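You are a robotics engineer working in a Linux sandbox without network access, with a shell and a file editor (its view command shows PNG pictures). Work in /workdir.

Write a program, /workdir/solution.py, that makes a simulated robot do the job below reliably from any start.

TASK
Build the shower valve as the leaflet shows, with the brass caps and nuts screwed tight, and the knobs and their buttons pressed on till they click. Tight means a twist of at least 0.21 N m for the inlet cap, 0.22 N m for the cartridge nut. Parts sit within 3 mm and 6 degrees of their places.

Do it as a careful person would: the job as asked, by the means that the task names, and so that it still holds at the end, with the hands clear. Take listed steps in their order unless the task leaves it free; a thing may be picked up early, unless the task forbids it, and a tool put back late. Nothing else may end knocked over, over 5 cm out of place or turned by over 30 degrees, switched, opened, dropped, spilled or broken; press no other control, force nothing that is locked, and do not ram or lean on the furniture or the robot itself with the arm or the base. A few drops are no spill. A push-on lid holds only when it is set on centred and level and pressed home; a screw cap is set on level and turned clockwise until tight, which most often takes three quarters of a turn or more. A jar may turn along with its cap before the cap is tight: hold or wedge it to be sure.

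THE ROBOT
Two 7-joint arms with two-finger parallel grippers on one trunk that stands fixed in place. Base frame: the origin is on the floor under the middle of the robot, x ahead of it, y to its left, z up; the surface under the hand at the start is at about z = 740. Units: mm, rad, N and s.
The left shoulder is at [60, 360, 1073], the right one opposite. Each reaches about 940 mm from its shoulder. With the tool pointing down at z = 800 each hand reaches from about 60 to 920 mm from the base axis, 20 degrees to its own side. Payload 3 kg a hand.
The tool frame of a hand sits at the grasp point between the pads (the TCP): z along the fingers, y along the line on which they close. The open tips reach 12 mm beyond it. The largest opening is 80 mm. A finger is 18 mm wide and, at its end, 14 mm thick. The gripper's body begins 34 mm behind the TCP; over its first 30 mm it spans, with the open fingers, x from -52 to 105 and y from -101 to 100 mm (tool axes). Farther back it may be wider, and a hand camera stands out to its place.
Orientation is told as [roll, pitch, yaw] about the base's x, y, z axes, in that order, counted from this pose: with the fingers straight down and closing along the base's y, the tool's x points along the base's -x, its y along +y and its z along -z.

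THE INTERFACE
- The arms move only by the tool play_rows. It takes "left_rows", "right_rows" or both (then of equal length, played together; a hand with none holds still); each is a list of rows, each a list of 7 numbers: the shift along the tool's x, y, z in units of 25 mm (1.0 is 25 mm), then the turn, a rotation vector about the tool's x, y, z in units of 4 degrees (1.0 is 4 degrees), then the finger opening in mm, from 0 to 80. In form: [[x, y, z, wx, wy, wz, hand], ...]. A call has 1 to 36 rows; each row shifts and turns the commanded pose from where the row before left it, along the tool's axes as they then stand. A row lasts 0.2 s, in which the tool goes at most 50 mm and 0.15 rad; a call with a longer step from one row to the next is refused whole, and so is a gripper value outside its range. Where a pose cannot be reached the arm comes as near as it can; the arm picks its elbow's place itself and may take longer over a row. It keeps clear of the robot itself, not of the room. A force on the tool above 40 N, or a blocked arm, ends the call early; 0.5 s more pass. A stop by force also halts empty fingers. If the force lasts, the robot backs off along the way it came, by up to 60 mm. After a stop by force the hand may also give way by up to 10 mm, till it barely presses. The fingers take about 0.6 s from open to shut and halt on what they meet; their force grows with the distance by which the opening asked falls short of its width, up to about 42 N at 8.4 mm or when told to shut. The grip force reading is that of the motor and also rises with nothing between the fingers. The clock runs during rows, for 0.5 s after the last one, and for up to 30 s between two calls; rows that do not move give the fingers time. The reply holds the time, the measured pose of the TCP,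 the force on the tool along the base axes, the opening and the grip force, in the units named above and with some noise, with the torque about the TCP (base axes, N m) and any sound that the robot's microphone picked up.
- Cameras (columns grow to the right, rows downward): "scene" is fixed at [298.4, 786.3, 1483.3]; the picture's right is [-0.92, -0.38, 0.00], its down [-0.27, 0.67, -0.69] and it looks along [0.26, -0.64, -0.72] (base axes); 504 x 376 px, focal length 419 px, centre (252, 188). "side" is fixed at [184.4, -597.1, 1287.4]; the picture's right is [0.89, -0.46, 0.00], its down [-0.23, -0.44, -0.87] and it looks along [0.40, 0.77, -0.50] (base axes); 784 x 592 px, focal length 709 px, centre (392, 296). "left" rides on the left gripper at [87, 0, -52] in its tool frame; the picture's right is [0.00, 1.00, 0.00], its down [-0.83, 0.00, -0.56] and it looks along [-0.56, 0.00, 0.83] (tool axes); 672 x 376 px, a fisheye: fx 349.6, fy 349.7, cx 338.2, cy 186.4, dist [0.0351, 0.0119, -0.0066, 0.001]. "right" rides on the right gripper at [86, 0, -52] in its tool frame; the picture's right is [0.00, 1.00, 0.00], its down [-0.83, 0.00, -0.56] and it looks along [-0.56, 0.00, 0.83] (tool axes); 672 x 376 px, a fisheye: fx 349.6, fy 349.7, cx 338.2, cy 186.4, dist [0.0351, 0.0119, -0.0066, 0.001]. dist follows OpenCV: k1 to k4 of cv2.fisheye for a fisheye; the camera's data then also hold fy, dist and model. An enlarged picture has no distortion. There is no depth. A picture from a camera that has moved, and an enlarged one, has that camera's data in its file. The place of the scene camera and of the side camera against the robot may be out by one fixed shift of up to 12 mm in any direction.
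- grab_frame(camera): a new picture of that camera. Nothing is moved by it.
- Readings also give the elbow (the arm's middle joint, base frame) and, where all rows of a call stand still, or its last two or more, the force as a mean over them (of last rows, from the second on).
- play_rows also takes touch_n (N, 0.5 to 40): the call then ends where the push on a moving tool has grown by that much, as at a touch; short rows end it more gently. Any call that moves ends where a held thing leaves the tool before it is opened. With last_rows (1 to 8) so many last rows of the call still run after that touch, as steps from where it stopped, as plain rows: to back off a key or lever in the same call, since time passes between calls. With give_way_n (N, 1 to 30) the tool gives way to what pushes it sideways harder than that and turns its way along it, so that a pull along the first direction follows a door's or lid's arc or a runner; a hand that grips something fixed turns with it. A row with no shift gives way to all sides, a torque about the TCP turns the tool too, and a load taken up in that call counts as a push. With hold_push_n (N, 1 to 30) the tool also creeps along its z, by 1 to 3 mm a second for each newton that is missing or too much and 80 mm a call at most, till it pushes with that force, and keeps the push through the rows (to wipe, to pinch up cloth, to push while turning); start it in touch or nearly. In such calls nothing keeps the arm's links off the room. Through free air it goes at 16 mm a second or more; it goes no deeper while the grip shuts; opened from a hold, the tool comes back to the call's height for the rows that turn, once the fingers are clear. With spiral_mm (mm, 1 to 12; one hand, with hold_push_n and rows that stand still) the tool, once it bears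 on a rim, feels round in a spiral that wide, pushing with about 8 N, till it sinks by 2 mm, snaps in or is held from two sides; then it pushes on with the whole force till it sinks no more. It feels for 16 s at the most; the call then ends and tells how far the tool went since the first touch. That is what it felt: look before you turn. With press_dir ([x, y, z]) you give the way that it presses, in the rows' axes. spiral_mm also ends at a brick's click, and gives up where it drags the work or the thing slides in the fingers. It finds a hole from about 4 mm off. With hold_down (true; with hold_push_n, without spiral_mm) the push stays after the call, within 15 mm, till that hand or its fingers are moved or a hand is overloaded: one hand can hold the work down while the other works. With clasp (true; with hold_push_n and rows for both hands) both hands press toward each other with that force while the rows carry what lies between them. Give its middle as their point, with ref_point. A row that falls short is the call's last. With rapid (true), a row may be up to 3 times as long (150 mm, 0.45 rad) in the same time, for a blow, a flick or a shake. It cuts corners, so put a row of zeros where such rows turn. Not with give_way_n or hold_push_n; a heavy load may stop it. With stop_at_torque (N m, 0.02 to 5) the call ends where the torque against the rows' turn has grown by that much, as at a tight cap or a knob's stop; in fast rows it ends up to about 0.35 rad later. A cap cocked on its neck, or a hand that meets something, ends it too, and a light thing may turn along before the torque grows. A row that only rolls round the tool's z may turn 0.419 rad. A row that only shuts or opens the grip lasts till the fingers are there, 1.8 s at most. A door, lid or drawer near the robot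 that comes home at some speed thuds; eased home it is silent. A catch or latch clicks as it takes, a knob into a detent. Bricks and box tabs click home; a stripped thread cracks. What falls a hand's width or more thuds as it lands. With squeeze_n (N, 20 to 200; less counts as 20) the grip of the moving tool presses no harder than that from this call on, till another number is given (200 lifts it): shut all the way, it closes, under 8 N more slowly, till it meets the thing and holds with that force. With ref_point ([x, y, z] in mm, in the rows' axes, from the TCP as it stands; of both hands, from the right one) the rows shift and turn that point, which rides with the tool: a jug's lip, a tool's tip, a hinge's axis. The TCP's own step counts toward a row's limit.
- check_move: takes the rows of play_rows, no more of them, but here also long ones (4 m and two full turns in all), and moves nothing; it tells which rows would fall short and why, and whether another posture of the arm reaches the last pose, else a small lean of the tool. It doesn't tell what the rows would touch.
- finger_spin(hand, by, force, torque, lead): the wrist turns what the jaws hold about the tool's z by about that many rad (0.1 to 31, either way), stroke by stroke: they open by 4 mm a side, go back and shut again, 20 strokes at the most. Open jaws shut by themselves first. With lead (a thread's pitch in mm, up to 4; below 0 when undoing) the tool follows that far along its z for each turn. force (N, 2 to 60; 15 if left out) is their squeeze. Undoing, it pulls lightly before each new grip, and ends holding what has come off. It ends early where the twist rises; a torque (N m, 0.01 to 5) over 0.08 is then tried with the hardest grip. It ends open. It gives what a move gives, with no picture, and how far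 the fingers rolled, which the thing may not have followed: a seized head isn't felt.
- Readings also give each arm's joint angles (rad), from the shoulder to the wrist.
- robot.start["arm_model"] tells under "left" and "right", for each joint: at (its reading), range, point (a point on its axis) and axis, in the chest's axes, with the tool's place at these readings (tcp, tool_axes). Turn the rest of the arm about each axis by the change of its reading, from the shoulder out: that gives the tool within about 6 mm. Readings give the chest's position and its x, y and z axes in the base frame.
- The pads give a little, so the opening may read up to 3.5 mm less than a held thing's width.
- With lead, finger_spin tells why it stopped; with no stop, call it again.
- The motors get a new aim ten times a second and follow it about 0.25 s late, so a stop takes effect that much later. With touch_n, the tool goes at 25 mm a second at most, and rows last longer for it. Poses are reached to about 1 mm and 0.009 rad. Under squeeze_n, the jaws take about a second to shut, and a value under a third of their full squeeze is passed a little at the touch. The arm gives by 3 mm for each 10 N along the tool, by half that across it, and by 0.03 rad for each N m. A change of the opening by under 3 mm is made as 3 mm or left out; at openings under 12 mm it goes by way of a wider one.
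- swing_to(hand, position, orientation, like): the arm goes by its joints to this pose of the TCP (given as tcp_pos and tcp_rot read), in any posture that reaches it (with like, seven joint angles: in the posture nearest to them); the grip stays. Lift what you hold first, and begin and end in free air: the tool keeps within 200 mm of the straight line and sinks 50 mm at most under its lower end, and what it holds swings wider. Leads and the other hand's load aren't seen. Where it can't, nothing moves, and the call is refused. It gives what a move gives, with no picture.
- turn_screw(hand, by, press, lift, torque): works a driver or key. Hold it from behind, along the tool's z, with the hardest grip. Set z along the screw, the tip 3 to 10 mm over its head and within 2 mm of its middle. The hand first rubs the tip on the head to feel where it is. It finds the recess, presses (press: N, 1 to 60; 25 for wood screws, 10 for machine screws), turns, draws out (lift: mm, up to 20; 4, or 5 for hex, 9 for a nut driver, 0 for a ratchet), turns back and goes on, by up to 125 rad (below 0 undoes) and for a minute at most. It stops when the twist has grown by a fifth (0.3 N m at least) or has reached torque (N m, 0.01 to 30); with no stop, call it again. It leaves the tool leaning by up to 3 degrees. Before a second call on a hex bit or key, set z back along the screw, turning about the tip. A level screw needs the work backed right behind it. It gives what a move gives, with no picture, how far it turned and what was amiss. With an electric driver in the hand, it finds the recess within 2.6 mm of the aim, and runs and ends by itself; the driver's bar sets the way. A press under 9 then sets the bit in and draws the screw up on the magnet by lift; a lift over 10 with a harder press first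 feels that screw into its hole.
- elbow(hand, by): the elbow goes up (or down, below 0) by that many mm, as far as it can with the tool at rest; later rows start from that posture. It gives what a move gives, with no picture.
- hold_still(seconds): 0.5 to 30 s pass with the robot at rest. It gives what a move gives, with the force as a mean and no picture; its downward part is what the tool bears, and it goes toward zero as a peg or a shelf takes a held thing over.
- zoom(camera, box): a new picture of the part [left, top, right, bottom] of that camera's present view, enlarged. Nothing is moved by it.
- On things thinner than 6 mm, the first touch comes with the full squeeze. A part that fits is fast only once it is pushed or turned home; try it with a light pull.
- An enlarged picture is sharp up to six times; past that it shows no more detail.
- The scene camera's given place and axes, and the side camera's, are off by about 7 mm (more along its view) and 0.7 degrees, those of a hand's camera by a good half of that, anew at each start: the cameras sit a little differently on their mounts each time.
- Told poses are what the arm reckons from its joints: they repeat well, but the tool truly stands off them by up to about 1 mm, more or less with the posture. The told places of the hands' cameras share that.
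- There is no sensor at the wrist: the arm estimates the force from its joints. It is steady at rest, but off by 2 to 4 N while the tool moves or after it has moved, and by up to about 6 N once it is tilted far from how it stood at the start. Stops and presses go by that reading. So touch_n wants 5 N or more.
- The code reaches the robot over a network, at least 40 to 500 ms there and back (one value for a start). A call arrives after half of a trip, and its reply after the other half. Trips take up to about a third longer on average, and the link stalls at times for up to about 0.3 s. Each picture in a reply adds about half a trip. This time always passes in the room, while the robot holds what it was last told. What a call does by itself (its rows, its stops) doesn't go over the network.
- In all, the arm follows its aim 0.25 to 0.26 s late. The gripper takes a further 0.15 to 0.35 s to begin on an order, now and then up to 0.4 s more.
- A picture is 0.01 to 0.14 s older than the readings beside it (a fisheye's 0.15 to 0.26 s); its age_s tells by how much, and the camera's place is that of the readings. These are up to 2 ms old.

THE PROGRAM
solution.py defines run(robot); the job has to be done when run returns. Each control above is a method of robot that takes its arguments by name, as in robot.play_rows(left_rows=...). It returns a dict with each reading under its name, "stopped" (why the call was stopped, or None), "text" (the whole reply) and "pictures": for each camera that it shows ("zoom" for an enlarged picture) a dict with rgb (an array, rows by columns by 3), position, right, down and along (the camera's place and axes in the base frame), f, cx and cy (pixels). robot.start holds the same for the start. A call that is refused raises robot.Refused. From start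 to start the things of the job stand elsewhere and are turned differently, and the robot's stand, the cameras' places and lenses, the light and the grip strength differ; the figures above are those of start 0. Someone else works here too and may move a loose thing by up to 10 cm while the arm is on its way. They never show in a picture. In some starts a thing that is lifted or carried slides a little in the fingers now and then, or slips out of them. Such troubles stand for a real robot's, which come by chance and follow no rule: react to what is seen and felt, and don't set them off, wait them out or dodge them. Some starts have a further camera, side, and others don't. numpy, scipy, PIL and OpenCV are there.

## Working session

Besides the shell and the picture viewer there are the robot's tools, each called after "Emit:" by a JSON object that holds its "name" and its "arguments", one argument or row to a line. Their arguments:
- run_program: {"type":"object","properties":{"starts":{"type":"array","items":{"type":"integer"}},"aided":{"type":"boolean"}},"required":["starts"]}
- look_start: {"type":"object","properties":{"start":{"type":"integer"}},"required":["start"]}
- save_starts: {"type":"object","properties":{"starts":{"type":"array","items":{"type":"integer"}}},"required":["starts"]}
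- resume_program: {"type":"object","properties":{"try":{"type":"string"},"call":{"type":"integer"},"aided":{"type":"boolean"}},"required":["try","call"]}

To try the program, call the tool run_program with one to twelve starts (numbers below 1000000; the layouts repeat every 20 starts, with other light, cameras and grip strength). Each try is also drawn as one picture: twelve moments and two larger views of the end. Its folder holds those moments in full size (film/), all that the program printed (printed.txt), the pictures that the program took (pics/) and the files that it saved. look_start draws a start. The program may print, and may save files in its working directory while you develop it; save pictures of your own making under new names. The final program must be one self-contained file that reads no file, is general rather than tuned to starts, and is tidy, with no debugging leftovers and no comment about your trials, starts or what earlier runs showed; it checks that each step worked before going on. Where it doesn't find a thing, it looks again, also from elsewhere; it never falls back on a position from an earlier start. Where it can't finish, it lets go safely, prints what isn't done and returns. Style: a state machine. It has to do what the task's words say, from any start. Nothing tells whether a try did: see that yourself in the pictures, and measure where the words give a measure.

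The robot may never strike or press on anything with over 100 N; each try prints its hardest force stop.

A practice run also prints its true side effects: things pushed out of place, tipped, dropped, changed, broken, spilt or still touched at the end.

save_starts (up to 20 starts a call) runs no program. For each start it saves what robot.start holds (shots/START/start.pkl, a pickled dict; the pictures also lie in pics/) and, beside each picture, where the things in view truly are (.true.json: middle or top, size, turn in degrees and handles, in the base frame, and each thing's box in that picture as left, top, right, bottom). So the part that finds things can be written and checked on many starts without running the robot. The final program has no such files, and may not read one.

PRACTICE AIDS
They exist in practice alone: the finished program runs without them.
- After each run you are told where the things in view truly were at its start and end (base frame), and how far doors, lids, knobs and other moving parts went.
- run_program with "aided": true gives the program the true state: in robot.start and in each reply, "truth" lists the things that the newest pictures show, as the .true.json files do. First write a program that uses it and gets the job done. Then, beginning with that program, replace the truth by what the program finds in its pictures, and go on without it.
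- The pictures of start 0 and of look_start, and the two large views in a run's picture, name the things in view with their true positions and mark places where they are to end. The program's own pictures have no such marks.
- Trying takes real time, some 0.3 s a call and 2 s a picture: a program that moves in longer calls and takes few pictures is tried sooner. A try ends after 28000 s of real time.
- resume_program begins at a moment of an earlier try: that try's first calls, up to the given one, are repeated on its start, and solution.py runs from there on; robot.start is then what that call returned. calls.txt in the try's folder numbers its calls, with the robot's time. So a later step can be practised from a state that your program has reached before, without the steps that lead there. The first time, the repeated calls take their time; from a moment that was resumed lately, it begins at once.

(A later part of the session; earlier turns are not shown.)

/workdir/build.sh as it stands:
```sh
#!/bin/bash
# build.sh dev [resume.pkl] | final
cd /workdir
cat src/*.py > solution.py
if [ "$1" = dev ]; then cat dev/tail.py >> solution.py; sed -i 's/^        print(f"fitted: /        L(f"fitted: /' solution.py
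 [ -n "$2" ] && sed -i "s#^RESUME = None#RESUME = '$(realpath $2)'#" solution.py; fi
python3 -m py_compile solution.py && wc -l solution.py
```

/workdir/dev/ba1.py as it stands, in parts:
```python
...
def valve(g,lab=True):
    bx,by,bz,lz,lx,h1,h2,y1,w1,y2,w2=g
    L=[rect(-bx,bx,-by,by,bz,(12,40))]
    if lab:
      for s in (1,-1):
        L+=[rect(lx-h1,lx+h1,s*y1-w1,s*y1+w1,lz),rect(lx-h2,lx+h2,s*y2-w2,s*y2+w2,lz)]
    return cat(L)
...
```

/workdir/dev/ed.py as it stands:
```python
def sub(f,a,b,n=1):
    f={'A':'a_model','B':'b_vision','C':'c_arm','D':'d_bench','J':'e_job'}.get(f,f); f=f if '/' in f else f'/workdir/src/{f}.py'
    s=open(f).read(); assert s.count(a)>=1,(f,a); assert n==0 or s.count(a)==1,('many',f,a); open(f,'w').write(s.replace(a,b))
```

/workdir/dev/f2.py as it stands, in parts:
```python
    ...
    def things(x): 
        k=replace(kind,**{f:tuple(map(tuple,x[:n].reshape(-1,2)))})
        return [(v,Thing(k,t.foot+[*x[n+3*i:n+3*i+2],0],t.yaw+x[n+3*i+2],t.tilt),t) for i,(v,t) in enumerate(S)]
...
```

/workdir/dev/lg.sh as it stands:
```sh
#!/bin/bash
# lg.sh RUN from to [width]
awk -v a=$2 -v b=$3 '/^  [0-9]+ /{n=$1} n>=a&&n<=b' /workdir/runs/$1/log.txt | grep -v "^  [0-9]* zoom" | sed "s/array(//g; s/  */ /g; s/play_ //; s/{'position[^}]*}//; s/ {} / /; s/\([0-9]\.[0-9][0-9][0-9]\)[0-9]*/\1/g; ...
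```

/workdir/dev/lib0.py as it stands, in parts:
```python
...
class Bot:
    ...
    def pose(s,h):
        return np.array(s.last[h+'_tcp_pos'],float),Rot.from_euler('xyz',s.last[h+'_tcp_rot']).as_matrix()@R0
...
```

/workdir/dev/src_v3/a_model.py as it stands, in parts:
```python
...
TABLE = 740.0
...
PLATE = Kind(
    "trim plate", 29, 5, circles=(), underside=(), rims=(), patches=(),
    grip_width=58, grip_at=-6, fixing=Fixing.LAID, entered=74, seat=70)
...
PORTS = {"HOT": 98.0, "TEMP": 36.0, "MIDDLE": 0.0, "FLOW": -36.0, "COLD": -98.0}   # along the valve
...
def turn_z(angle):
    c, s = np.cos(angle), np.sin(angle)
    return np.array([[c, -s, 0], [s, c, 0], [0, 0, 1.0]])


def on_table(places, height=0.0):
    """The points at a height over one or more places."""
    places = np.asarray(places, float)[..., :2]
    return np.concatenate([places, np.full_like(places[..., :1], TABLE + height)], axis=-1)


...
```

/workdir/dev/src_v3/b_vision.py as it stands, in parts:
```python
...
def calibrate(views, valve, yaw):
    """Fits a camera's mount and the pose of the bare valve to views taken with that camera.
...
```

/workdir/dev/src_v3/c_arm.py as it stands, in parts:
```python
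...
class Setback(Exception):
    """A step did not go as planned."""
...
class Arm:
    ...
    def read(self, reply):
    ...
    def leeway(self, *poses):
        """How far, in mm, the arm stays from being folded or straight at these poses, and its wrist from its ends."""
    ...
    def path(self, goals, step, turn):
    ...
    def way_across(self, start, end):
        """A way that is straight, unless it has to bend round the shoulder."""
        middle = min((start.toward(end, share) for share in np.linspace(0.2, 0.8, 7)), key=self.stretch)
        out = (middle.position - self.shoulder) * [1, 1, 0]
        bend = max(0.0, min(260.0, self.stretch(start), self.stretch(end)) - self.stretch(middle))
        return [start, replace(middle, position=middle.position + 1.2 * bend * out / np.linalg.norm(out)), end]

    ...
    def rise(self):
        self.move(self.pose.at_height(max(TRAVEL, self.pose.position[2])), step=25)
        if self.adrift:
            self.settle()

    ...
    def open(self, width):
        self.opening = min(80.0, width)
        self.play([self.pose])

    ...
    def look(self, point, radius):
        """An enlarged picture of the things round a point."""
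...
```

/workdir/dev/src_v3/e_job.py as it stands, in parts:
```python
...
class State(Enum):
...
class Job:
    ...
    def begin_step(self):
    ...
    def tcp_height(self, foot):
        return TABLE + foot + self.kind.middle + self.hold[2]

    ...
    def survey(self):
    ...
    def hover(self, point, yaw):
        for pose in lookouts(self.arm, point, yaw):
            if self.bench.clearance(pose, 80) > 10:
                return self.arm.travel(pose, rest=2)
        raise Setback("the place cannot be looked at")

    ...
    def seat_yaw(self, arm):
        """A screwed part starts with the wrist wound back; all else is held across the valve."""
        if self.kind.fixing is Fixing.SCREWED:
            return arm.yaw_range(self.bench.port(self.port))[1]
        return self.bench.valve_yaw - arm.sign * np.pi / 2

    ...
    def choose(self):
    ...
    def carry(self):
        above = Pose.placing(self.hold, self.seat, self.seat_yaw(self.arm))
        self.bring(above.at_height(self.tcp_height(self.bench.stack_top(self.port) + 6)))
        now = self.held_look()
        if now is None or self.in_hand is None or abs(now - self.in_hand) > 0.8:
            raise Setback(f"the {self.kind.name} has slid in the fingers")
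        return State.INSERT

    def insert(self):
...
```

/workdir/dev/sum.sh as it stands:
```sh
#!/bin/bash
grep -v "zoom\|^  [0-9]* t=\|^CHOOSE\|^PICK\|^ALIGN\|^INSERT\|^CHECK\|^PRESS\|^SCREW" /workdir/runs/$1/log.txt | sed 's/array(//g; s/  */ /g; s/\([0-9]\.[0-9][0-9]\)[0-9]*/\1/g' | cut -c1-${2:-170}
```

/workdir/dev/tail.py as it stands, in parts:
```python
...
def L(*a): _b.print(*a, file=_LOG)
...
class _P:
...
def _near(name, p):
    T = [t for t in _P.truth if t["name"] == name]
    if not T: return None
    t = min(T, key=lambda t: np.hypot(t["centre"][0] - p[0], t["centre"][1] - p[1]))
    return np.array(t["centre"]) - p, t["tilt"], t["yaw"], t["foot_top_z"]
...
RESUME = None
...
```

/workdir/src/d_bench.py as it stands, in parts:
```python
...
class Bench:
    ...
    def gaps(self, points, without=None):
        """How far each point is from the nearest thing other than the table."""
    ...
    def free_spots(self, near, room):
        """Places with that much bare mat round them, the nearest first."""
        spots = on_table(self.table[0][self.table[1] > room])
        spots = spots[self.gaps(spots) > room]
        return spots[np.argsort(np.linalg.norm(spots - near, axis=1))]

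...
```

Emit:
{"name": "run_program", "arguments": {
  "starts": [8,40,41],
  "aided": true
}}

```text
start 8: the program ran to its end; ended at 1480 s after 803 calls; force stops 0; side effects: none; picture: runs/038_start8/film.png
truly, at the start (base frame, mm): check valve middle [455.0, -44.0, 750.0], turned -67.0 degrees; gauze strainer middle [656.0, 12.0, 747.0], turned 61.0 degrees; check valve middle [665.0, -256.0, 750.0], turned 132.0 degrees; gauze strainer middle [555.0, -305.0, 747.0], turned 102.0 degrees; thermostat cartridge middle [399.0, -22.0, 772.0], turned 129.0 degrees; chrome sleeve middle [518.0, 173.0, 760.0], turned 14.0 degrees; flow cartridge middle [470.0, 97.0, 772.0], turned 129.0 degrees; chrome sleeve middle [690.0, -121.0, 760.0], turned -27.0 degrees; trim plate middle [715.0, 150.0, 754.0], turned -90.0 degrees; stop ring middle [498.0, -226.0, 745.0], turned -67.0 degrees; inlet cap middle [435.0, 223.0, 753.0], turned -157.0 degrees; inlet cap middle [432.0, -213.0, 753.0], turned -90.0 degrees; cartridge nut middle [595.0, 211.0, 748.0], turned -91.0 degrees; black knob middle [633.0, 403.0, 753.0], turned 11.0 degrees; red knob button middle [766.0, -21.0, 748.0], turned -38.0 degrees; cartridge nut middle [779.0, -264.0, 748.0], turned -73.0 degrees
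truly, at the end (base frame, mm): check valve middle [581.0, -148.0, 790.0], turned -172.0 degrees; gauze strainer middle [581.0, -148.0, 799.0], turned -43.0 degrees; check valve middle [580.0, 48.0, 790.0], turned 130.0 degrees; gauze strainer middle [580.0, 48.0, 799.0], turned 150.0 degrees; thermostat cartridge middle [581.0, -14.0, 804.0], turned 134.0 degrees; chrome sleeve middle [580.0, -86.0, 800.0], turned 12.0 degrees; flow cartridge middle [581.0, -86.0, 804.0], turned 120.0 degrees; chrome sleeve middle [581.0, -14.0, 800.0], turned -86.0 degrees; trim plate middle [580.0, -50.0, 813.0], turned -90.0 degrees; stop ring middle [581.0, -14.0, 825.0], turned -51.0 degrees; inlet cap middle [580.0, -148.0, 796.0], turned -165.0 degrees; inlet cap middle [580.0, 48.0, 796.0], turned -48.0 degrees; cartridge nut middle [580.0, -14.0, 794.0], turned -88.0 degrees; black knob middle [580.0, -14.0, 834.0], turned 11.0 degrees; red knob button middle [580.0, -14.0, 848.0], turned 20.0 degrees; cartridge nut middle [580.0, -86.0, 794.0], turned 112.0 degrees
[148] fitted: check valve on HOT
[167] fitted: check valve on COLD
[178] CARRY: the gauze strainer has slid in the fingers
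[204] fitted: gauze strainer on HOT
[223] fitted: gauze strainer on COLD
[234] CARRY: the right arm was stopped: stopped in row 7 (right hand): the held thing left the tool; the commanded pose is now the measured one
[308] fitted: inlet cap on HOT
[385] fitted: inlet cap on COLD
[409] fitted: thermostat cartridge on TEMP
[433] fitted: flow cartridge on FLOW
[493] fitted: cartridge nut on TEMP
[566] fitted: cartridge nut on FLOW
[576] CARRY: the right arm was stopped: stopped in row 4 (right hand): the held thing left the tool; the commanded pose is now the measured one
[607] fitted: chrome sleeve on TEMP
[626] fitted: chrome sleeve on FLOW
[648] fitted: trim plate on MIDDLE
[672] fitted: stop ring on TEMP
[699] fitted: black knob on TEMP
[726] fitted: chrome knob on FLOW
[762] fitted: red knob button on TEMP
[801] fitted: blue knob button on FLOW
fitted 18 calls 803 clock 1480.4

start 40: the program ran to its end; ended at 1633 s after 780 calls; force stops 0; side effects: none; picture: runs/038_start40/film.png
truly, at the start (base frame, mm): check valve middle [532.0, 257.0, 750.0], turned 148.0 degrees; gauze strainer middle [462.0, 258.0, 747.0], turned -50.0 degrees; check valve middle [555.0, -136.0, 750.0], turned 63.0 degrees; gauze strainer middle [714.0, 9.0, 747.0], turned 97.0 degrees; thermostat cartridge middle [600.0, -250.0, 772.0], turned -31.0 degrees; chrome sleeve middle [664.0, 454.0, 760.0], turned -147.0 degrees; flow cartridge middle [569.0, 320.0, 772.0], turned -35.0 degrees; chrome sleeve middle [616.0, -136.0, 760.0], turned -145.0 degrees; trim plate middle [765.0, 300.0, 754.0], turned -90.0 degrees; stop ring middle [794.0, 72.0, 745.0], turned 35.0 degrees; inlet cap middle [550.0, 521.0, 753.0], turned -122.0 degrees; inlet cap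 middle [506.0, -100.0, 753.0], turned -151.0 degrees; cartridge nut middle [480.0, 440.0, 748.0], turned -156.0 degrees; black knob middle [479.0, 143.0, 753.0], turned 158.0 degrees; red knob button middle [442.0, -171.0, 748.0], turned -152.0 degrees; cartridge nut middle [495.0, 27.0, 748.0], turned -140.0 degrees
truly, at the end (base frame, mm): check valve middle [631.0, 198.0, 790.0], turned 133.0 degrees; gauze strainer middle [631.0, 198.0, 799.0], turned -51.0 degrees; check valve middle [630.0, 2.0, 790.0], turned 3.0 degrees; gauze strainer middle [630.0, 1.0, 799.0], turned -174.0 degrees; thermostat cartridge middle [631.0, 136.0, 804.0], turned -38.0 degrees; chrome sleeve middle [631.0, 135.0, 800.0], turned -146.0 degrees; flow cartridge middle [630.0, 64.0, 804.0], turned -39.0 degrees; chrome sleeve middle [630.0, 64.0, 800.0], turned -145.0 degrees; trim plate middle [631.0, 100.0, 813.0], turned -90.0 degrees; stop ring middle [631.0, 135.0, 825.0], turned 34.0 degrees; inlet cap middle [630.0, 198.0, 796.0], turned -120.0 degrees; inlet cap middle [630.0, 2.0, 796.0], turned -119.0 degrees; cartridge nut middle [630.0, 64.0, 794.0], turned -155.0 degrees; black knob middle [630.0, 136.0, 834.0], turned 158.0 degrees; red knob button middle [630.0, 136.0, 848.0], turned -151.0 degrees; cartridge nut middle [630.0, 136.0, 794.0], turned -69.0 degrees
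[147] fitted: check valve on HOT
[166] fitted: check valve on COLD
[185] fitted: gauze strainer on HOT
[206] fitted: gauze strainer on COLD
[288] fitted: inlet cap on HOT
[368] fitted: inlet cap on COLD
[410] fitted: thermostat cartridge on TEMP
[434] fitted: flow cartridge on FLOW
[444] PICK: the fingers did not find the cartridge nut
[512] fitted: cartridge nut on TEMP
[570] fitted: cartridge nut on FLOW
[589] fitted: chrome sleeve on TEMP
[611] fitted: chrome sleeve on FLOW
[633] fitted: trim plate on MIDDLE
[665] fitted: stop ring on TEMP
[689] fitted: black knob on TEMP
[727] fitted: chrome knob on FLOW
[754] fitted: red knob button on TEMP
[778] fitted: blue knob button on FLOW
fitted 18 calls 780 clock 1632.6

start 41: the program ran to its end; ended at 1201 s after 687 calls; force stops 0; side effects: none; picture: runs/038_start41/film.png
truly, at the start (base frame, mm): check valve middle [552.0, 359.0, 750.0], turned -109.0 degrees; gauze strainer middle [419.0, 411.0, 747.0], turned 30.0 degrees; check valve middle [417.0, -254.0, 750.0], turned 114.0 degrees; gauze strainer middle [582.0, -144.0, 747.0], turned -61.0 degrees; thermostat cartridge middle [634.0, -178.0, 772.0], turned 103.0 degrees; chrome sleeve middle [427.0, 205.0, 760.0], turned 53.0 degrees; flow cartridge middle [624.0, 37.0, 772.0], turned 92.0 degrees; chrome sleeve middle [469.0, -358.0, 760.0], turned -172.0 degrees; trim plate middle [615.0, 200.0, 754.0], turned -90.0 degrees; stop ring middle [346.0, -245.0, 745.0], turned -19.0 degrees; inlet cap middle [358.0, 130.0, 753.0], turned 93.0 degrees; inlet cap middle [355.0, -57.0, 753.0], turned -169.0 degrees; cartridge nut middle [340.0, 0.0, 748.0], turned 6.0 degrees; black knob middle [526.0, 163.0, 753.0], turned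 -6.0 degrees; red knob button middle [347.0, -322.0, 748.0], turned -130.0 degrees; cartridge nut middle [578.0, -212.0, 748.0], turned -107.0 degrees
truly, at the end (base frame, mm): check valve middle [480.0, 98.0, 790.0], turned -108.0 degrees; gauze strainer middle [481.0, 98.0, 799.0], turned 31.0 degrees; check valve middle [480.0, -98.0, 790.0], turned 114.0 degrees; gauze strainer middle [480.0, -98.0, 799.0], turned -78.0 degrees; thermostat cartridge middle [480.0, 36.0, 804.0], turned 98.0 degrees; chrome sleeve middle [480.0, 36.0, 800.0], turned 53.0 degrees; flow cartridge middle [480.0, -36.0, 804.0], turned 102.0 degrees; chrome sleeve middle [480.0, -36.0, 800.0], turned -171.0 degrees; trim plate middle [480.0, -1.0, 813.0], turned -90.0 degrees; stop ring middle [480.0, 36.0, 825.0], turned -22.0 degrees; inlet cap middle [480.0, 98.0, 796.0], turned 107.0 degrees; inlet cap middle [480.0, -98.0, 796.0], turned -80.0 degrees; cartridge nut middle [480.0, 36.0, 794.0], turned 12.0 degrees; black knob middle [480.0, 36.0, 834.0], turned -6.0 degrees; red knob button middle [480.0, 36.0, 848.0], turned -127.0 degrees; cartridge nut middle [480.0, -36.0, 794.0], turned -58.0 degrees
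[145] fitted: check valve on HOT
[164] fitted: check valve on COLD
[184] fitted: gauze strainer on HOT
[206] fitted: gauze strainer on COLD
[263] fitted: inlet cap on HOT
[333] fitted: inlet cap on COLD
[357] fitted: thermostat cartridge on TEMP
[383] fitted: flow cartridge on FLOW
[441] fitted: cartridge nut on TEMP
[497] fitted: cartridge nut on FLOW
[516] fitted: chrome sleeve on TEMP
[535] fitted: chrome sleeve on FLOW
[557] fitted: trim plate on MIDDLE
[576] fitted: stop ring on TEMP
[613] fitted: black knob on TEMP
[637] fitted: chrome knob on FLOW
[661] fitted: red knob button on TEMP
[685] fitted: blue knob button on FLOW
fitted 18 calls 687 clock 1200.7
```

View /workdir/runs/038_start8/film.png

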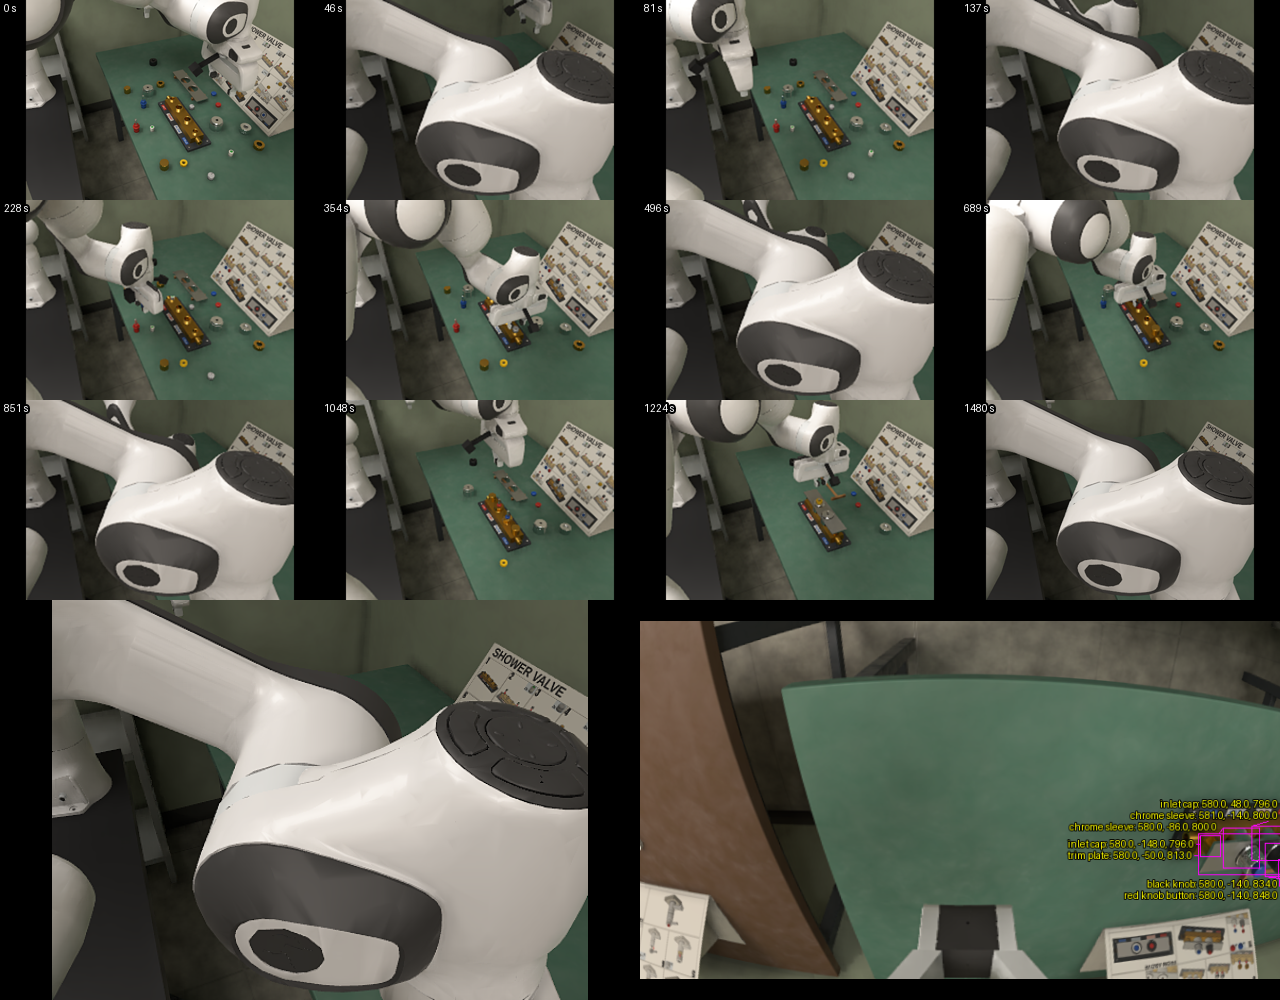

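```bash
cd /workdir; dev/lg.sh 038_start8 167 195 200; echo ....; dev/lg.sh 038_start8 230 255 200; echo ....; dev/lg.sh 038_start8 572 596 200
```

```text
 167 swing r n=0  p=[580.0,-147.3,915.1] r=[-0.002,0.0,1.569] F=[0.0,0.4,0.1] Tz=-0.13 w=0.0 g=29.4 q=[0.4,0.3,0.0,2.2,-0.0,0.7,-1.2] 
PRINT fitted: check valve on COLD
CHOOSE 2 call 167
 gauze strainer right [ 554.4 -305.6 740. ] yaw 1.57 pitch 0.00 gap 40 cpu 0.7
SIGHT 2 call 168
 169 r n=11 p=[579.7,89.6,935.1] r=[-0.002,-0.002,1.567] F=[0.0,0.2,-0.4] Tz=-0.27 w=79.5 g=0.1 q=[0.6,0.6,0.1,1.6,-0.1,1.0,-0.8] 
 match [-0.04 0.13 0. ] 1.0
PICK 2 call 170
 171 r n=13 p=[554.8,-264.0,890.5] r=[-0.002,-0.002,1.567] F=[2.1,1.9,1.1] Tz=-0.07 w=35.9 g=0.1 q=[0.2,0.2,-0.0,2.4,0.0,0.6,-1.4] 
 recognise gauze strainer ([ 555.52,-304.92,740. ]),np.float64(-0.0),0.0) truth-found ([-0.52,-0.08,-0.5 ]),0,102.0,[740.0,755.0])
 173 r n=3 p=[555.0,-305.0,825.3] r=[-0.002,-0.002,1.567] F=[1.2,-0.3,0.3] Tz=-0.16 w=35.9 g=0.0 q=[0.2,0.3,-0.1,2.4,0.1,0.4,-1.5] 
 174 r n=18 {touch_n: 7.0} p=[555.4,-304.2,754.8] r=[-0.002,-0.002,1.567] F=[0.1,0.7,0.3] Tz=-0.03 w=35.9 g=0.0 q=[0.2,0.5,-0.0,2.4,0.1,0.3,-1.5] 
 175 r n=1 {squeeze_n: 200} p=[555.4,-304.2,754.9] r=[-0.002,-0.002,1.567] F=[0.1,0.8,0.5] Tz=-0.03 w=20.7 g=37.6 q=[0.2,0.5,-0.0,2.4,0.1,0.3,-1.5] 
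 held gauze strainer 0.035 truth-exp ([-0.41,-0.1 ,0.5 ]),0,102.0,[740.0,755.0])
CARRY 2 call 176
 177 r n=22 p=[579.9,49.2,821.8] r=[-0.002,-0.002,1.567] F=[2.4,-1.1,0.1] Tz=-0.07 w=20.4 g=38.3 q=[0.7,0.7,0.0,1.8,-0.0,0.7,-0.9] 
 held gauze strainer -1.521 truth-exp ([ 0.09,-0.5 ,-1.4 ]),0,104.0,[805.0,820.0])
PRINT CARRY: the gauze strainer has slid in the fingers
RECOVER 2 call 178
SET_ASIDE 2 call 178
 180 r n=14 p=[470.4,-131.7,770.5] r=[-0.004,0.003,0.883] F=[0.8,-0.5,1.0] Tz=-0.19 w=20.4 g=37.9 q=[0.7,0.4,-0.1,2.5,0.2,0.3,-0.5] 
 181 r n=12 {touch_n: 7.0} p=[470.3,-131.6,756.3] r=[0.0,-0.003,0.883] F=[1.2,-0.8,0.9] Tz=-0.09 w=20.4 g=37.9 q=[0.6,0.5,-0.1,2.5,0.2,0.2,-0.5] row 10 (right hand): TOUCH 
 182 r n=1 p=[470.2,-131.5,756.3] r=[0.0,-0.003,0.883] F=[1.2,-0.8,0.5] Tz=-0.09 w=40.3 g=0.0 q=[0.6,0.5,-0.1,2.5,0.2,0.2,-0.5] 
 183 r n=7 p=[470.3,-131.6,915.9] r=[-0.002,-0.003,0.883] F=[2.9,0.9,-0.2] Tz=-0.07 w=40.3 g=0.0 q=[0.7,0.0,-0.2,2.5,0.0,0.6,-0.4] 
 184 swing r n=0  p=[470.1,-131.6,915.6] r=[0.0,-0.003,0.883] F=[2.8,0.9,0.1] Tz=-0.1 w=40.3 g=0.0 q=[0.7,0.0,-0.2,2.5,0.0,0.6,-0.4] 
CHOOSE 2 call 184
 gauze strainer right [ 470. -132. 740.] yaw 0.10 pitch 0.00 gap 19 cpu 0.8
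SIGHT 2 call 185
 186 r n=11 p=[580.1,89.4,934.9] r=[-0.002,0.003,1.574] F=[1.4,-0.3,0.1] Tz=-0.09 w=79.9 g=0.0 q=[0.7,0.6,0.0,1.6,-0.0,1.0,-0.9] 
 match [ 0.02 -0.06 0. ] 1.0
PICK 2 call 187
 188 r n=17 p=[511.5,-128.1,889.9] r=[0.002,0.0,0.096] F=[1.9,-1.2,2.3] Tz=-0.17 w=35.5 g=0.1 q=[0.7,0.2,-0.2,2.4,0.1,0.6,0.3] 
 recognise gauze strainer ([ 469.66,-132.24,740. ]),np.float64(-0.72),0.0) truth-found ([ 0.34,0.24,-0.5 ]),0,64.0,[740.0,755.0])
 190 r n=3 p=[469.6,-132.0,825.8] r=[0.002,0.002,0.066] F=[2.0,0.5,0.2] Tz=-0.13 w=35.5 g=0.0 q=[0.8,0.3,-0.3,2.5,0.2,0.4,0.3] 
 191 r n=18 {touch_n: 7.0} p=[470.0,-132.2,754.7] r=[0.002,0.002,0.066] F=[0.1,0.4,0.5] Tz=-0.07 w=35.5 g=0.0 q=[0.7,0.5,-0.1,2.4,0.3,0.2,0.2] 
 192 r n=1 {squeeze_n: 200} p=[470.0,-132.2,754.8] r=[0.002,0.002,0.066] F=[0.3,0.4,0.4] Tz=-0.07 w=21.1 g=37.8 q=[0.7,0.5,-0.1,2.4,0.3,0.2,0.2] 
 held gauze strainer 0.092 truth-exp ([0.35,0.21,0.5 ]),0,64.0,[740.0,755.0])
CARRY 2 call 193
 194 r n=17 p=[580.2,48.7,822.1] r=[-0.007,-0.004,1.566] F=[0.9,-0.2,1.0] Tz=-0.17 w=21.1 g=38.1 q=[0.6,0.7,0.1,1.8,-0.1,0.7,-0.8] 
 held gauze strainer 0.092 truth-exp ([-0.25,-0.39,0.2 ]),1,150.0,[807.0,822.0])
INSERT 2 call 195
....
 230 r n=3 p=[435.3,223.3,832.6] r=[0.001,0.0,-2.363] F=[2.4,-1.0,0.7] Tz=-0.15 w=45.1 g=0.1 q=[0.9,0.7,0.1,1.6,-0.1,0.8,-2.9] 
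 231 r n=18 {touch_n: 7.0} p=[434.9,223.2,762.4] r=[0.001,0.0,-2.363] F=[1.3,-0.5,0.4] Tz=-0.23 w=45.1 g=0.0 q=[0.9,0.9,0.1,1.6,-0.1,0.7,-2.8] 
 232 r n=1 {squeeze_n: 200} p=[434.8,223.2,762.4] r=[0.001,0.0,-2.363] F=[0.9,-0.3,0.4] Tz=-0.26 w=30.3 g=38.5 q=[0.9,0.9,0.1,1.6,-0.1,0.7,-2.8] 
 held inlet cap 0.378 truth-exp ([-0.05,-0.43,-0.5 ]),0,-157.0,[740.0,767.0])
CARRY 4 call 233
 234 r n=16 p=[500.1,144.2,822.7] r=[-0.002,0.003,-2.353] F=[1.4,0.0,0.1] Tz=-0.21 w=0.0 g=26.9 q=[0.8,0.7,0.1,1.7,-0.1,0.7,-3.0] row 7 (right hand): the held thing left the tool 
PRINT CARRY: the right arm was stopped: stopped in row 7 (right hand): the held thing left the tool; the commanded pose is now the measured one
RECOVER 4 call 234
 235 r n=4 p=[500.2,144.0,915.0] r=[-0.002,0.003,-2.353] F=[1.5,1.1,-0.3] Tz=-0.02 w=0.0 g=27.0 q=[0.7,0.5,0.1,1.7,-0.1,0.9,-3.0] 
 236 swing r n=0  p=[500.2,144.4,915.1] r=[-0.002,0.003,-2.353] F=[1.3,-0.2,0.5] Tz=-0.17 w=0.0 g=26.8 q=[0.8,0.5,0.0,1.7,-0.0,0.9,-3.1] 
CHOOSE 4 call 236
SEARCH 4 call 236
 237 r n=35 p=[368.6,-529.7,1050.5] r=[0.002,0.0,-0.003] F=[-0.3,-0.4,-0.4] Tz=-0.11 w=0.0 g=27.4 q=[-0.1,-0.6,-0.4,2.7,-0.2,1.1,-0.3] 
 238 swing r n=0  p=[370.0,-530.1,1050.2] r=[0.002,0.0,-0.002] F=[0.3,-0.4,0.3] Tz=-0.16 w=0.0 g=26.8 q=[-0.5,-0.6,-0.0,2.7,-0.0,1.0,-0.5] 
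 240 l n=14 p=[370.1,144.2,1060.7] r=[-0.002,-0.004,0.002] F=[-2.1,-1.3,1.2] Tz=0.08 w=79.9 g=0.0 q=[-0.1,-0.6,0.6,2.6,0.4,1.1,0.3] 
 241 swing l n=0  p=[370.2,144.3,1060.3] r=[0.0,0.0,-0.002] F=[-0.2,1.6,0.9] Tz=0.0 w=79.9 g=0.2 q=[0.6,-0.5,0.0,2.6,0.0,1.0,0.6] 
 244 l n=7 p=[460.2,204.7,1060.0] r=[0.0,0.0,-0.002] F=[-0.8,-2.2,-0.5] Tz=0.17 w=79.9 g=0.0 q=[0.5,-0.3,-0.1,2.5,-0.0,1.0,0.4] 
 247 l n=7 p=[550.3,143.8,1059.8] r=[0.0,0.0,-0.002] F=[0.2,-1.1,2.2] Tz=0.0 w=79.9 g=0.0 q=[0.5,-0.0,-0.1,2.1,-0.0,1.0,0.4] 
 250 l n=7 p=[459.7,84.2,1060.2] r=[0.0,0.0,-0.002] F=[-1.9,0.3,-0.5] Tz=0.05 w=79.9 g=0.1 q=[0.6,-0.2,0.0,2.3,0.0,1.0,0.6] 
 loose [(trim plat,[715.,151.])),(stop ring,[ 497.,-226.])),(cartridge,[ 779.,-264.])),(chrome kn,[ 780.,-182.])),(black kno,[633.,403.])),(inlet cap,[ 432.,-213.])),(blue knob,[790.,52.])),(chrome sl
CHOOSE 4 call 251
 inlet cap left [ 431.8 -212.6 740. ] yaw 0.52 pitch 0.00 gap 29 cpu 0.9
SIGHT 4 call 252
 253 l n=14 p=[596.4,86.8,925.8] r=[-0.004,0.0,1.169] F=[-1.1,0.9,2.1] Tz=0.08 w=79.9 g=0.1 q=[0.5,0.3,-0.1,2.0,0.0,0.8,1.6] 
 match [-0.28 0.03 0. ] 0.846
PICK 4 call 254
 255 l n=12 p=[467.7,-191.9,896.7] r=[0.0,0.0,0.527] F=[-0.9,0.8,2.6] Tz=0.23 w=45.1 g=0.0 q=[0.8,0.6,0.1,1.6,-0.1,0.9,1.5] 
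....
 572 r n=3 p=[689.7,-120.8,841.7] r=[0.0,0.0,2.618] F=[1.4,0.6,-1.4] Tz=0.11 w=62.9 g=0.0 q=[0.2,0.7,0.2,1.7,-0.2,0.8,-2.2] 
 573 r n=18 {touch_n: 7.0} p=[689.7,-120.7,771.2] r=[-0.002,0.0,2.618] F=[1.8,-0.6,-0.9] Tz=-0.14 w=62.9 g=0.0 q=[0.2,0.8,0.2,1.7,-0.2,0.7,-2.1] 
 574 r n=1 {squeeze_n: 200} p=[689.7,-120.8,771.3] r=[-0.002,0.0,2.618] F=[1.9,-0.7,-0.8] Tz=-0.14 w=48.8 g=38.0 q=[0.2,0.8,0.2,1.7,-0.2,0.7,-2.1] 
 held chrome sleeve 0.092 truth-exp ([-0.13,0.02,-0. ]),0,-27.0,[740.0,780.0])
CARRY 10 call 575
 576 r n=13 p=[657.3,-90.0,838.0] r=[-0.004,0.002,2.304] F=[1.8,0.1,-0.6] Tz=-0.29 w=0.0 g=29.3 q=[0.3,0.6,0.1,1.8,-0.1,0.7,-1.8] row 4 (right hand): the held thing left the tool 
PRINT CARRY: the right arm was stopped: stopped in row 4 (right hand): the held thing left the tool; the commanded pose is now the measured one
RECOVER 10 call 576
 577 r n=4 p=[656.6,-89.9,915.2] r=[-0.004,0.002,2.304] F=[1.7,0.1,0.6] Tz=-0.17 w=0.0 g=29.1 q=[0.3,0.5,0.2,1.8,-0.1,0.9,-1.8] 
 578 swing r n=0  p=[657.3,-89.9,914.6] r=[-0.004,0.0,2.304] F=[0.8,-0.2,0.3] Tz=-0.23 w=0.0 g=28.9 q=[0.4,0.5,-0.0,1.8,0.0,0.9,-1.9] 
CHOOSE 10 call 578
SEARCH 10 call 578
 580 r n=23 p=[527.0,-89.9,1059.7] r=[-0.002,-0.004,-0.002] F=[1.0,0.5,-0.4] Tz=-0.15 w=0.0 g=29.7 q=[0.7,-0.0,-0.2,2.1,-0.0,1.0,0.5] 
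 583 r n=7 p=[617.1,-30.5,1058.8] r=[0.002,0.002,0.0] F=[0.8,1.5,1.6] Tz=0.08 w=0.0 g=29.0 q=[0.7,0.3,-0.2,1.7,0.1,1.1,0.5] 
 586 r n=7 p=[707.3,-90.4,1059.5] r=[0.002,0.002,0.0] F=[1.3,0.3,-0.1] Tz=-0.15 w=0.0 g=29.0 q=[0.6,0.5,-0.2,1.4,0.1,1.2,0.3] 
 589 r n=7 p=[616.8,-150.2,1059.2] r=[0.002,0.0,-0.002] F=[1.3,1.7,-0.8] Tz=0.01 w=0.0 g=29.2 q=[0.6,0.2,-0.2,1.9,0.0,1.1,0.3] 
 loose [(trim plat,[715.,151.])),(stop ring,[ 497.,-226.])),(black kno,[633.,403.])),(chrome sl,[521.,173.])),(chrome sl,[ 694.,-140.])),(chrome kn,[ 780.,-182.])),(red knob ,[766.,-21.])),(blue knob,
CHOOSE 10 call 590
 chrome sleeve right [ 694.2 -140.2 740. ] yaw 2.36 pitch 0.00 gap 25 cpu 0.8
PICK 10 call 591
 592 r n=23 p=[664.8,-110.6,902.9] r=[-0.002,-0.002,2.356] F=[0.7,0.6,-0.3] Tz=-0.15 w=62.9 g=0.0 q=[0.3,0.5,0.1,1.8,-0.0,0.8,-1.9] 
 recognise chrome sleeve ([ 694.57,-140.38,740. ]),np.float64(0.02),0.0) truth-found ([-0.57,-0.62,0. ]),0,-40.0,[740.0,780.0])
 594 r n=3 p=[694.8,-140.2,842.0] r=[-0.002,0.001,2.38] F=[1.8,1.5,-0.1] Tz=0.02 w=62.9 g=0.0 q=[0.3,0.7,0.1,1.7,-0.0,0.8,-2.0] 
 595 r n=18 {touch_n: 7.0} p=[695.1,-140.3,770.9] r=[-0.002,0.001,2.38] F=[1.6,0.4,1.2] Tz=-0.08 w=62.9 g=0.0 q=[0.3,0.8,0.0,1.7,-0.0,0.7,-2.0] 
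 596 r n=1 {squeeze_n: 200} p=[695.1,-140.3,771.2] r=[-0.002,0.001,2.38] F=[1.5,0.6,1.3] Tz=-0.08 w=48.8 g=38.6 q=[0.3,0.8,0.0,1.7,-0.0,0.7,-2.0] 
```

```bash
cd /workdir && grep -B3 "left the tool" runs/030_start7/log.txt runs/030_start8/log.txt | grep -v PRINT | sed 's/array(//g; s/  */ /g' | cut -c1-230; grep "loose" runs/038_start8/log.txt | sed 's/array(//g; s/  */ /g' | cut -c1-700; dev/sum.sh 038_start40 150 | grep -v "^SIGHT\|^CARRY\|match\|held" | sed -n 1,200p | grep -A12 "did not find"
```

```text
runs/030_start7/log.txt- held cartridge nut -0.14999999999999875 truth-exp ([-0.23, -0.1 , -0.5 ]), 0, 82.0, [740.0, 757.0])
runs/030_start7/log.txt- 449 t=897.5 play_ l n=3 {} p=[491.7, 449.0, 780.2] r=[-0.001, 0.0, 1.049] F=[0.1, 1.3, -2.4] Tz=0.06 w=37.3 g=29.9 q7=1.052 
runs/030_start7/log.txt-ALIGN 9 call 449
runs/030_start7/log.txt: 450 t=899.0 play_ l n=15 {} p=[492.1, 444.9, 912.9] r=[0.0, -0.004, 1.049] F=[1.0, 1.1, 0.3] Tz=0.17 w=0.0 g=21.6 q7=0.841 row 4 (left hand): the held thing left the tool 
--
runs/030_start7/log.txt- held cartridge nut -0.06428571428571295 truth-exp ([ 0.3 , -0.47, -0.5 ]), 0, 80.0, [740.0, 757.0])
runs/030_start7/log.txt- 469 t=925.5 play_ l n=2 {} p=[525.8, 429.4, 779.2] r=[0.0, 0.0, 1.047] F=[0.8, 1.3, -1.7] Tz=0.17 w=37.1 g=29.4 q7=1.007 
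runs/030_start7/log.txt-ALIGN 9 call 469
runs/030_start7/log.txt: 470 t=927.8 play_ l n=16 {} p=[513.8, 288.0, 921.4] r=[0.0, -0.009, 1.07] F=[1.2, 2.3, 0.8] Tz=0.11 w=0.0 g=23.6 q7=1.234 row 9 (left hand): the held thing left the tool ['heard: thud']
--
runs/030_start8/log.txt- 483 t=1007.0 play_ l n=1 {} p=[594.2, 13.9, 929.8] r=[0.0, 0.002, 1.08] F=[0.0, 0.4, -0.6] Tz=0.0 w=37.0 g=38.1 q7=2.073 
runs/030_start8/log.txt- 484 t=1008.2 swing l n=0 {'position': [594.5, 14.2, 930.0], 'orientation': [-1.1102230246251565e-16, 0.002000003999996114, 1.080004000002667]} p=[594.2, 13.9, 929.9] r=[0.0, 0.0, 1.08] F=[-0.1, 0.3, -0.6] 
runs/030_start8/log.txt-SET_ASIDE 8 call 484
runs/030_start8/log.txt: 486 t=1011.6 play_ l n=9 {} p=[477.7, 15.5, 835.3] r=[0.004, -0.002, 0.525] F=[-1.4, -0.3, -0.2] Tz=0.05 w=0.0 g=25.3 q7=1.826 row 8 (left hand): the held thing left the tool ['heard: thud']
 loose [('trim plat', [715., 151.])), ('cartridge', [595., 211.])), ('stop ring', [ 497., -226.])), ('cartridge', [ 779., -264.])), ('chrome sl', [518., 174.])), ('gauze str', [656., 12.])), ('inlet cap', [435., 223.])), ('chrome kn', [ 780., -182.])), ('black kno', [633., 403.])), ('gauze str', [ 554., -306.])), ('inlet cap', [ 432., -213.])), ('red knob ', [766., -21.])), ('blue knob', [790., 52.])), ('check val', [ 665., -256.])), ('chrome sl', [ 688., -121.])), ('thermosta', [398., -22.])), ('check val', [455., -43.])), ('flow cart', [470., 97.]))] missing [] ([852. , -73.33]), [ 1., -0.]), np.float32(230.0))
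 loose [('trim plat', [715., 151.])), ('stop ring', [ 497., -226.])), ('cartridge', [ 779., -264.])), ('chrome kn', [ 780., -182.])), ('black kno', [633., 403.])), ('inlet cap', [ 432., -213.])), ('blue knob', [790., 52.])), ('chrome sl', [ 688., -121.])), ('thermosta', [398., -22.])), ('cartridge', [595., 211.])), ('inlet cap', [476., 164.])), ('chrome sl', [521., 173.])), ('red knob ', [766., -21.])), ('flow cart', [470., 97.]))] missing [] ([852. , -73.33]), [ 1., -0.]), np.float32(230.0))
 loose [('trim plat', [715., 151.])), ('stop ring', [ 497., -226.])), ('black kno', [633., 403.])), ('chrome sl', [521., 173.])), ('chrome sl', [ 694., -140.])), ('chrome kn', [ 780., -182.])), ('red knob ', [766., -21.])), ('blue knob', [790., 52.]))] missing [] ([852. , -73.33]), [ 1., -0.]), np.float32(230.0))
PRINT PICK: the fingers did not find the cartridge nut
RECOVER 8 call 444
SEARCH 8 call 445
 loose [('trim plat', [765., 299.])), ('cartridge', [479., 440.])), ('chrome sl', [664., 453.])), ('chrome kn', [817., -79.])), ('stop ring', [794., 7
 cartridge nut left [541.2 61. 740. ] yaw 0.00 pitch 0.00 gap 22 cpu 0.8
 recognise cartridge nut ([541.24, 61.3 , 740. ]), np.float64(0.02), 0.0) truth-found ([-0.24, -0.3 , -0.5 ]), 0, -140.0, [740.0, 757.0])
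PRINT fitted: cartridge nut on TEMP
 cartridge nut left [479.4 439.6 740. ] yaw 1.31 pitch 0.00 gap 54 cpu 0.3
 recognise cartridge nut ([479.69, 439.46, 740. ]), np.float64(-0.03), 0.0) truth-found ([ 0.31, 0.54, -0.5 ]), 0, -156.0, [740.0, 757.0])
PRINT fitted: cartridge nut on FLOW
 chrome sleeve left [664.4 453.2 740. ] yaw -1.57 pitch 0.00 gap 27 cpu 0.7
 recognise chrome sleeve ([664.65, 453.48, 740. ]), np.float64(0.0), 0.0) truth-found ([-0.65, 0.52, 0. ]), 0, -147.0, [740.0, 780.0])
PRINT fitted: chrome sleeve on TEMP
```

```bash
cd /workdir && cat dev/exp.sh; cat dev/ld.py; sed -n 1,60p dev/x3.py
```

```text
#!/bin/bash
# exp.sh file : src + dev logging + an experiment that defines go(job)
cd /workdir; ./build.sh dev $2 >/dev/null; cat $1 >> solution.py; sed -i 's/^    job.run()$/    go(job)/' solution.py; python3 -m py_compile solution.py
import sys,pickle,glob,time,json
sys.path.insert(0,'/workdir')
exec(''.join(open(f).read() for f in sorted(glob.glob('/workdir/src/*.py'))))
from PIL import Image
np.set_printoptions(precision=2,suppress=True,linewidth=200)
def metas(run): return [(int(f[-8:-4]),pickle.load(open(f,'rb'))) for f in sorted(glob.glob(f'/workdir/runs/{run}/z*.pkl'))]
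def ldv(run,n,m=None,mount=None):
    m=m or pickle.load(open(f'/workdir/runs/{run}/z{n:04d}.pkl','rb'))
    F=sorted(glob.glob(f'/workdir/runs/{run}/pics/*_zoom.png'),key=lambda x:int(x.split('/')[-1].split('_')[0])); Z=sorted(glob.glob(f'/workdir/runs/{run}/z*.pkl')); f=F[len(F)-len(Z)+Z.index(f'/workdir/runs/{run}/z{n:04d}.pkl')]
    p=dict(m['cam'],rgb=np.array(Image.open(f).convert('RGB'))); v=View(p,m['tcp'],m['mount'] if mount is None else mount,m['mat']); v.rgb=p['rgb']; v.m=m; v.n=n; v.file=f; return v
def draw(v,P,col=(255,0,255),im=None):
    im=v.rgb.copy() if im is None else im
    for u in v.project(P):
        if np.all(np.abs(u)<1e4): cv2.circle(im,(int(round(u[0]*16)),int(round(u[1]*16))),20,col,-1,cv2.LINE_AA,4)
    return im

def go(job):
    """Tips every kind over, takes pictures, turns it upside down, takes pictures and stands it up again."""
    global LEAFLET, recognise
    job.survey(); RESUME or job.calibrate(); real = recognise; b = job.bench
    def told(view, e):
        if e.tilt == UPRIGHT and getattr(e, "fresh", True): return real(view, e)
        t = _near(e.kind.name, e.middle); L("    told", e.kind.name, e.tilt, t)
        return Thing(e.kind, e.foot + (t[0] * [1, 1, 0] if t and np.linalg.norm(t[0]) < 60 else 0), e.yaw, e.tilt)
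    recognise = told
    job.missing = lambda: []
    for t in b.loose:
        if t.kind is not PLATE: t.tilt, t.yaw = 0.0, 0.0
    _gw = grip_width; globals()["grip_width"] = lambda t, y: 2 * t.kind.radius if t.kind.height > 60 and t.tilt == INVERTED else _gw(t, y)
    for kind in KINDS:
        LEAFLET = ((kind, "HOT"),); job.begin_step(); others = [t for t in b.loose if t.kind is kind]
        def turn(pretend):
            t = [x for x in b.loose if x.kind is kind][-1]
            hidden = [x for x in b.loose if x.kind is kind and x is not t]
            for x in hidden: x.kind = replace(kind, name="other")
            for i in range(3):
                true = t.tilt
                t.tilt, t.yaw = pretend(t)
                s = job.choose(); 
                if true == UPRIGHT:
                    def rec(view, e):
                        r = real(view, Thing(kind, e.foot)); r.tilt = INVERTED; r.yaw = e.yaw; return r
                    globals()["recognise"] = rec
                job.pick(); globals()["recognise"] = told
                did = rights(job.thing, job.grasp.yaw, job.grasp.pitch); job.set_aside(); n = b.loose[-1]
                if did: break
                t = n; t.tilt, t.yaw = pretend(t)
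            for x in hidden: x.kind = kind
            return n
        def shoot(t):
            job.thing = t; a = job.arm; a.open(80); lo, hi = a.yaw_range(t.foot); _P.state = "shoot"
            for w in (-0.9, 0.3):
                job.hover(t.foot + [0, 0, 20], (lo + hi) / 2 + w); a.look(t.middle, max(kind.radius, kind.height / 2) + 24); L("    shot", kind.name, t.tilt, t.yaw, _near(kind.name, t.middle))
            job.overlook(a, [(np.clip(t.foot[0] + d, 270, 750), t.foot[1] + 30) for d in (-130, -40, 50)])
        flip = lambda t: (np.pi - t.tilt, t.yaw + np.pi)
        try:
            n = turn(flip); n.tilt, n.yaw = flip(n); shoot(n)
            if kind not in (THERMOSTAT, FLOW_CARTRIDGE):
                n = turn(flip); n.tilt, n.yaw = flip(n); shoot(n)
                n = turn(lambda t: (t.tilt, t.yaw))
            n = turn(lambda t: (t.tilt, t.yaw)); shoot(n)
        except Setback as e:
            print(kind.name, e); job.arm.open(80); job.arm.rise()
            if job.thing not in b.loose: b.loose.append(job.thing)
KINDS = (CHECK_VALVE, STRAINER, NUT, STOP_RING, RED_BUTTON)
```

```bash
cd /workdir && python3 - <<'E'
import sys; sys.path.insert(0,'dev')
from ed import sub
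sub('D','''    def forget(self, views):''','''    def bypasses(self, start, end, room):
        """Places to go by between two others; first those whose way is short and leads over bare mat, not over things."""
        start, end = on_table(start), on_table(end)
        places = np.vstack([start, self.free_spots((start + end) / 2, room)[:150]])
        burden = 0.0
        for place in (start, end):
            over = self.gaps(np.linspace(place, places, 25).reshape(-1, 3)).reshape(25, -1) < room
            burden += np.linalg.norm(places - place, axis=1) * (1 + 5 * over.mean(axis=0))
        return places[np.argsort(burden)]

    def forget(self, views):''')
sub('J','''        """Carries the held part to a pose, no higher over the things below than is safe."""
        arm = self.arm
        way = [arm.pose] + arm.path(arm.way_across(arm.pose, goal)[1:], 22.0, 0.13)
''','''        """Carries the held part to a pose, round other things if it can and no higher over them than is safe."""
        arm = self.arm
        vias = (replace(goal, position=on_table(place, 50))
                for place in self.bench.bypasses(arm.pose.position, goal.position, self.kind.radius + 15))
        via = next((via for via in vias if arm.leeway(via) > 10), goal)
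        way = [arm.pose] + arm.path(arm.way_across(arm.pose, via)[1:] + arm.way_across(via, goal)[1:], 22.0, 0.13)
''')
E
cat > dev/x4.py <<'E'

def go(job):
    """Lets go of each small part near the valve and notes how it lands; no recovery."""
    global LEAFLET
    import random
    job.survey(); RESUME or job.calibrate(); b = job.bench; steps = [s for s in LEAFLET if s[0] is not PLATE]
    job.missing = lambda: []
    rnd = random.Random(int(b.valve[0] * 100)); rnd.shuffle(steps)
    for kind, port in steps:
        LEAFLET = ((kind, port),); job.begin_step(); d = rnd.choice([70, 55, 45, 35, 25, 15])
        try:
            s = job.choose()
            while s not in (State.CARRY, State.FINISH): s = getattr(job, s.name.lower())() if s is not State.SIGHT else (setattr(job, "seat", b.port(port, kind.seat)), State.PICK)[1]
            a = job.arm; move = a.move
            def dropping(*goals, step, turn, rest):
                poses = a.path(goals, step, turn); rows = a.rows(poses)
                k = next(i for i, p in enumerate(poses) if np.hypot(*(p.position - job.seat)[:2]) < d + 8)
                poses, rows = poses[:k + 2], rows[:k + 2]
                for r in rows[k:]: r[6] = min(80, a.width + 14)
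                for i in range(0, len(rows), 36): a.read(a.robot.play_rows(**{a.side + "_rows": rows[i:i + 36]}))
                a.pose = poses[-1]; a.opening = rows[-1][6]
                L("    dropped at", (poses[k].position - job.seat) @ turn_z(b.valve_yaw), "foot", poses[k].position[2] - job.tcp_height(0)); raise Setback("drop")
            a.move = dropping
            try: job.carry()
            except Setback: pass
            del a.move
            a.rise(); _P.state = "shoot"; job.thing.foot = job.seat
            job.hover(job.seat, job.seat_yaw(a)); a.look(job.seat, 110)
            t = _near(kind.name, job.seat)
            if t: L("LANDED", kind.name, port, d, "at", (t[0] + job.seat - b.valve) @ turn_z(b.valve_yaw) - [0, PORTS[port], 0], "tilt", t[1], "foot", t[3][0] - TABLE)
            else: L("LANDED", kind.name, port, d, "not listed")
        except Setback as e:
            L("SKIP", kind.name, e); job.arm.open(80); job.arm.rise()
E
dev/exp.sh dev/x4.py
```

```text
(no output)
```

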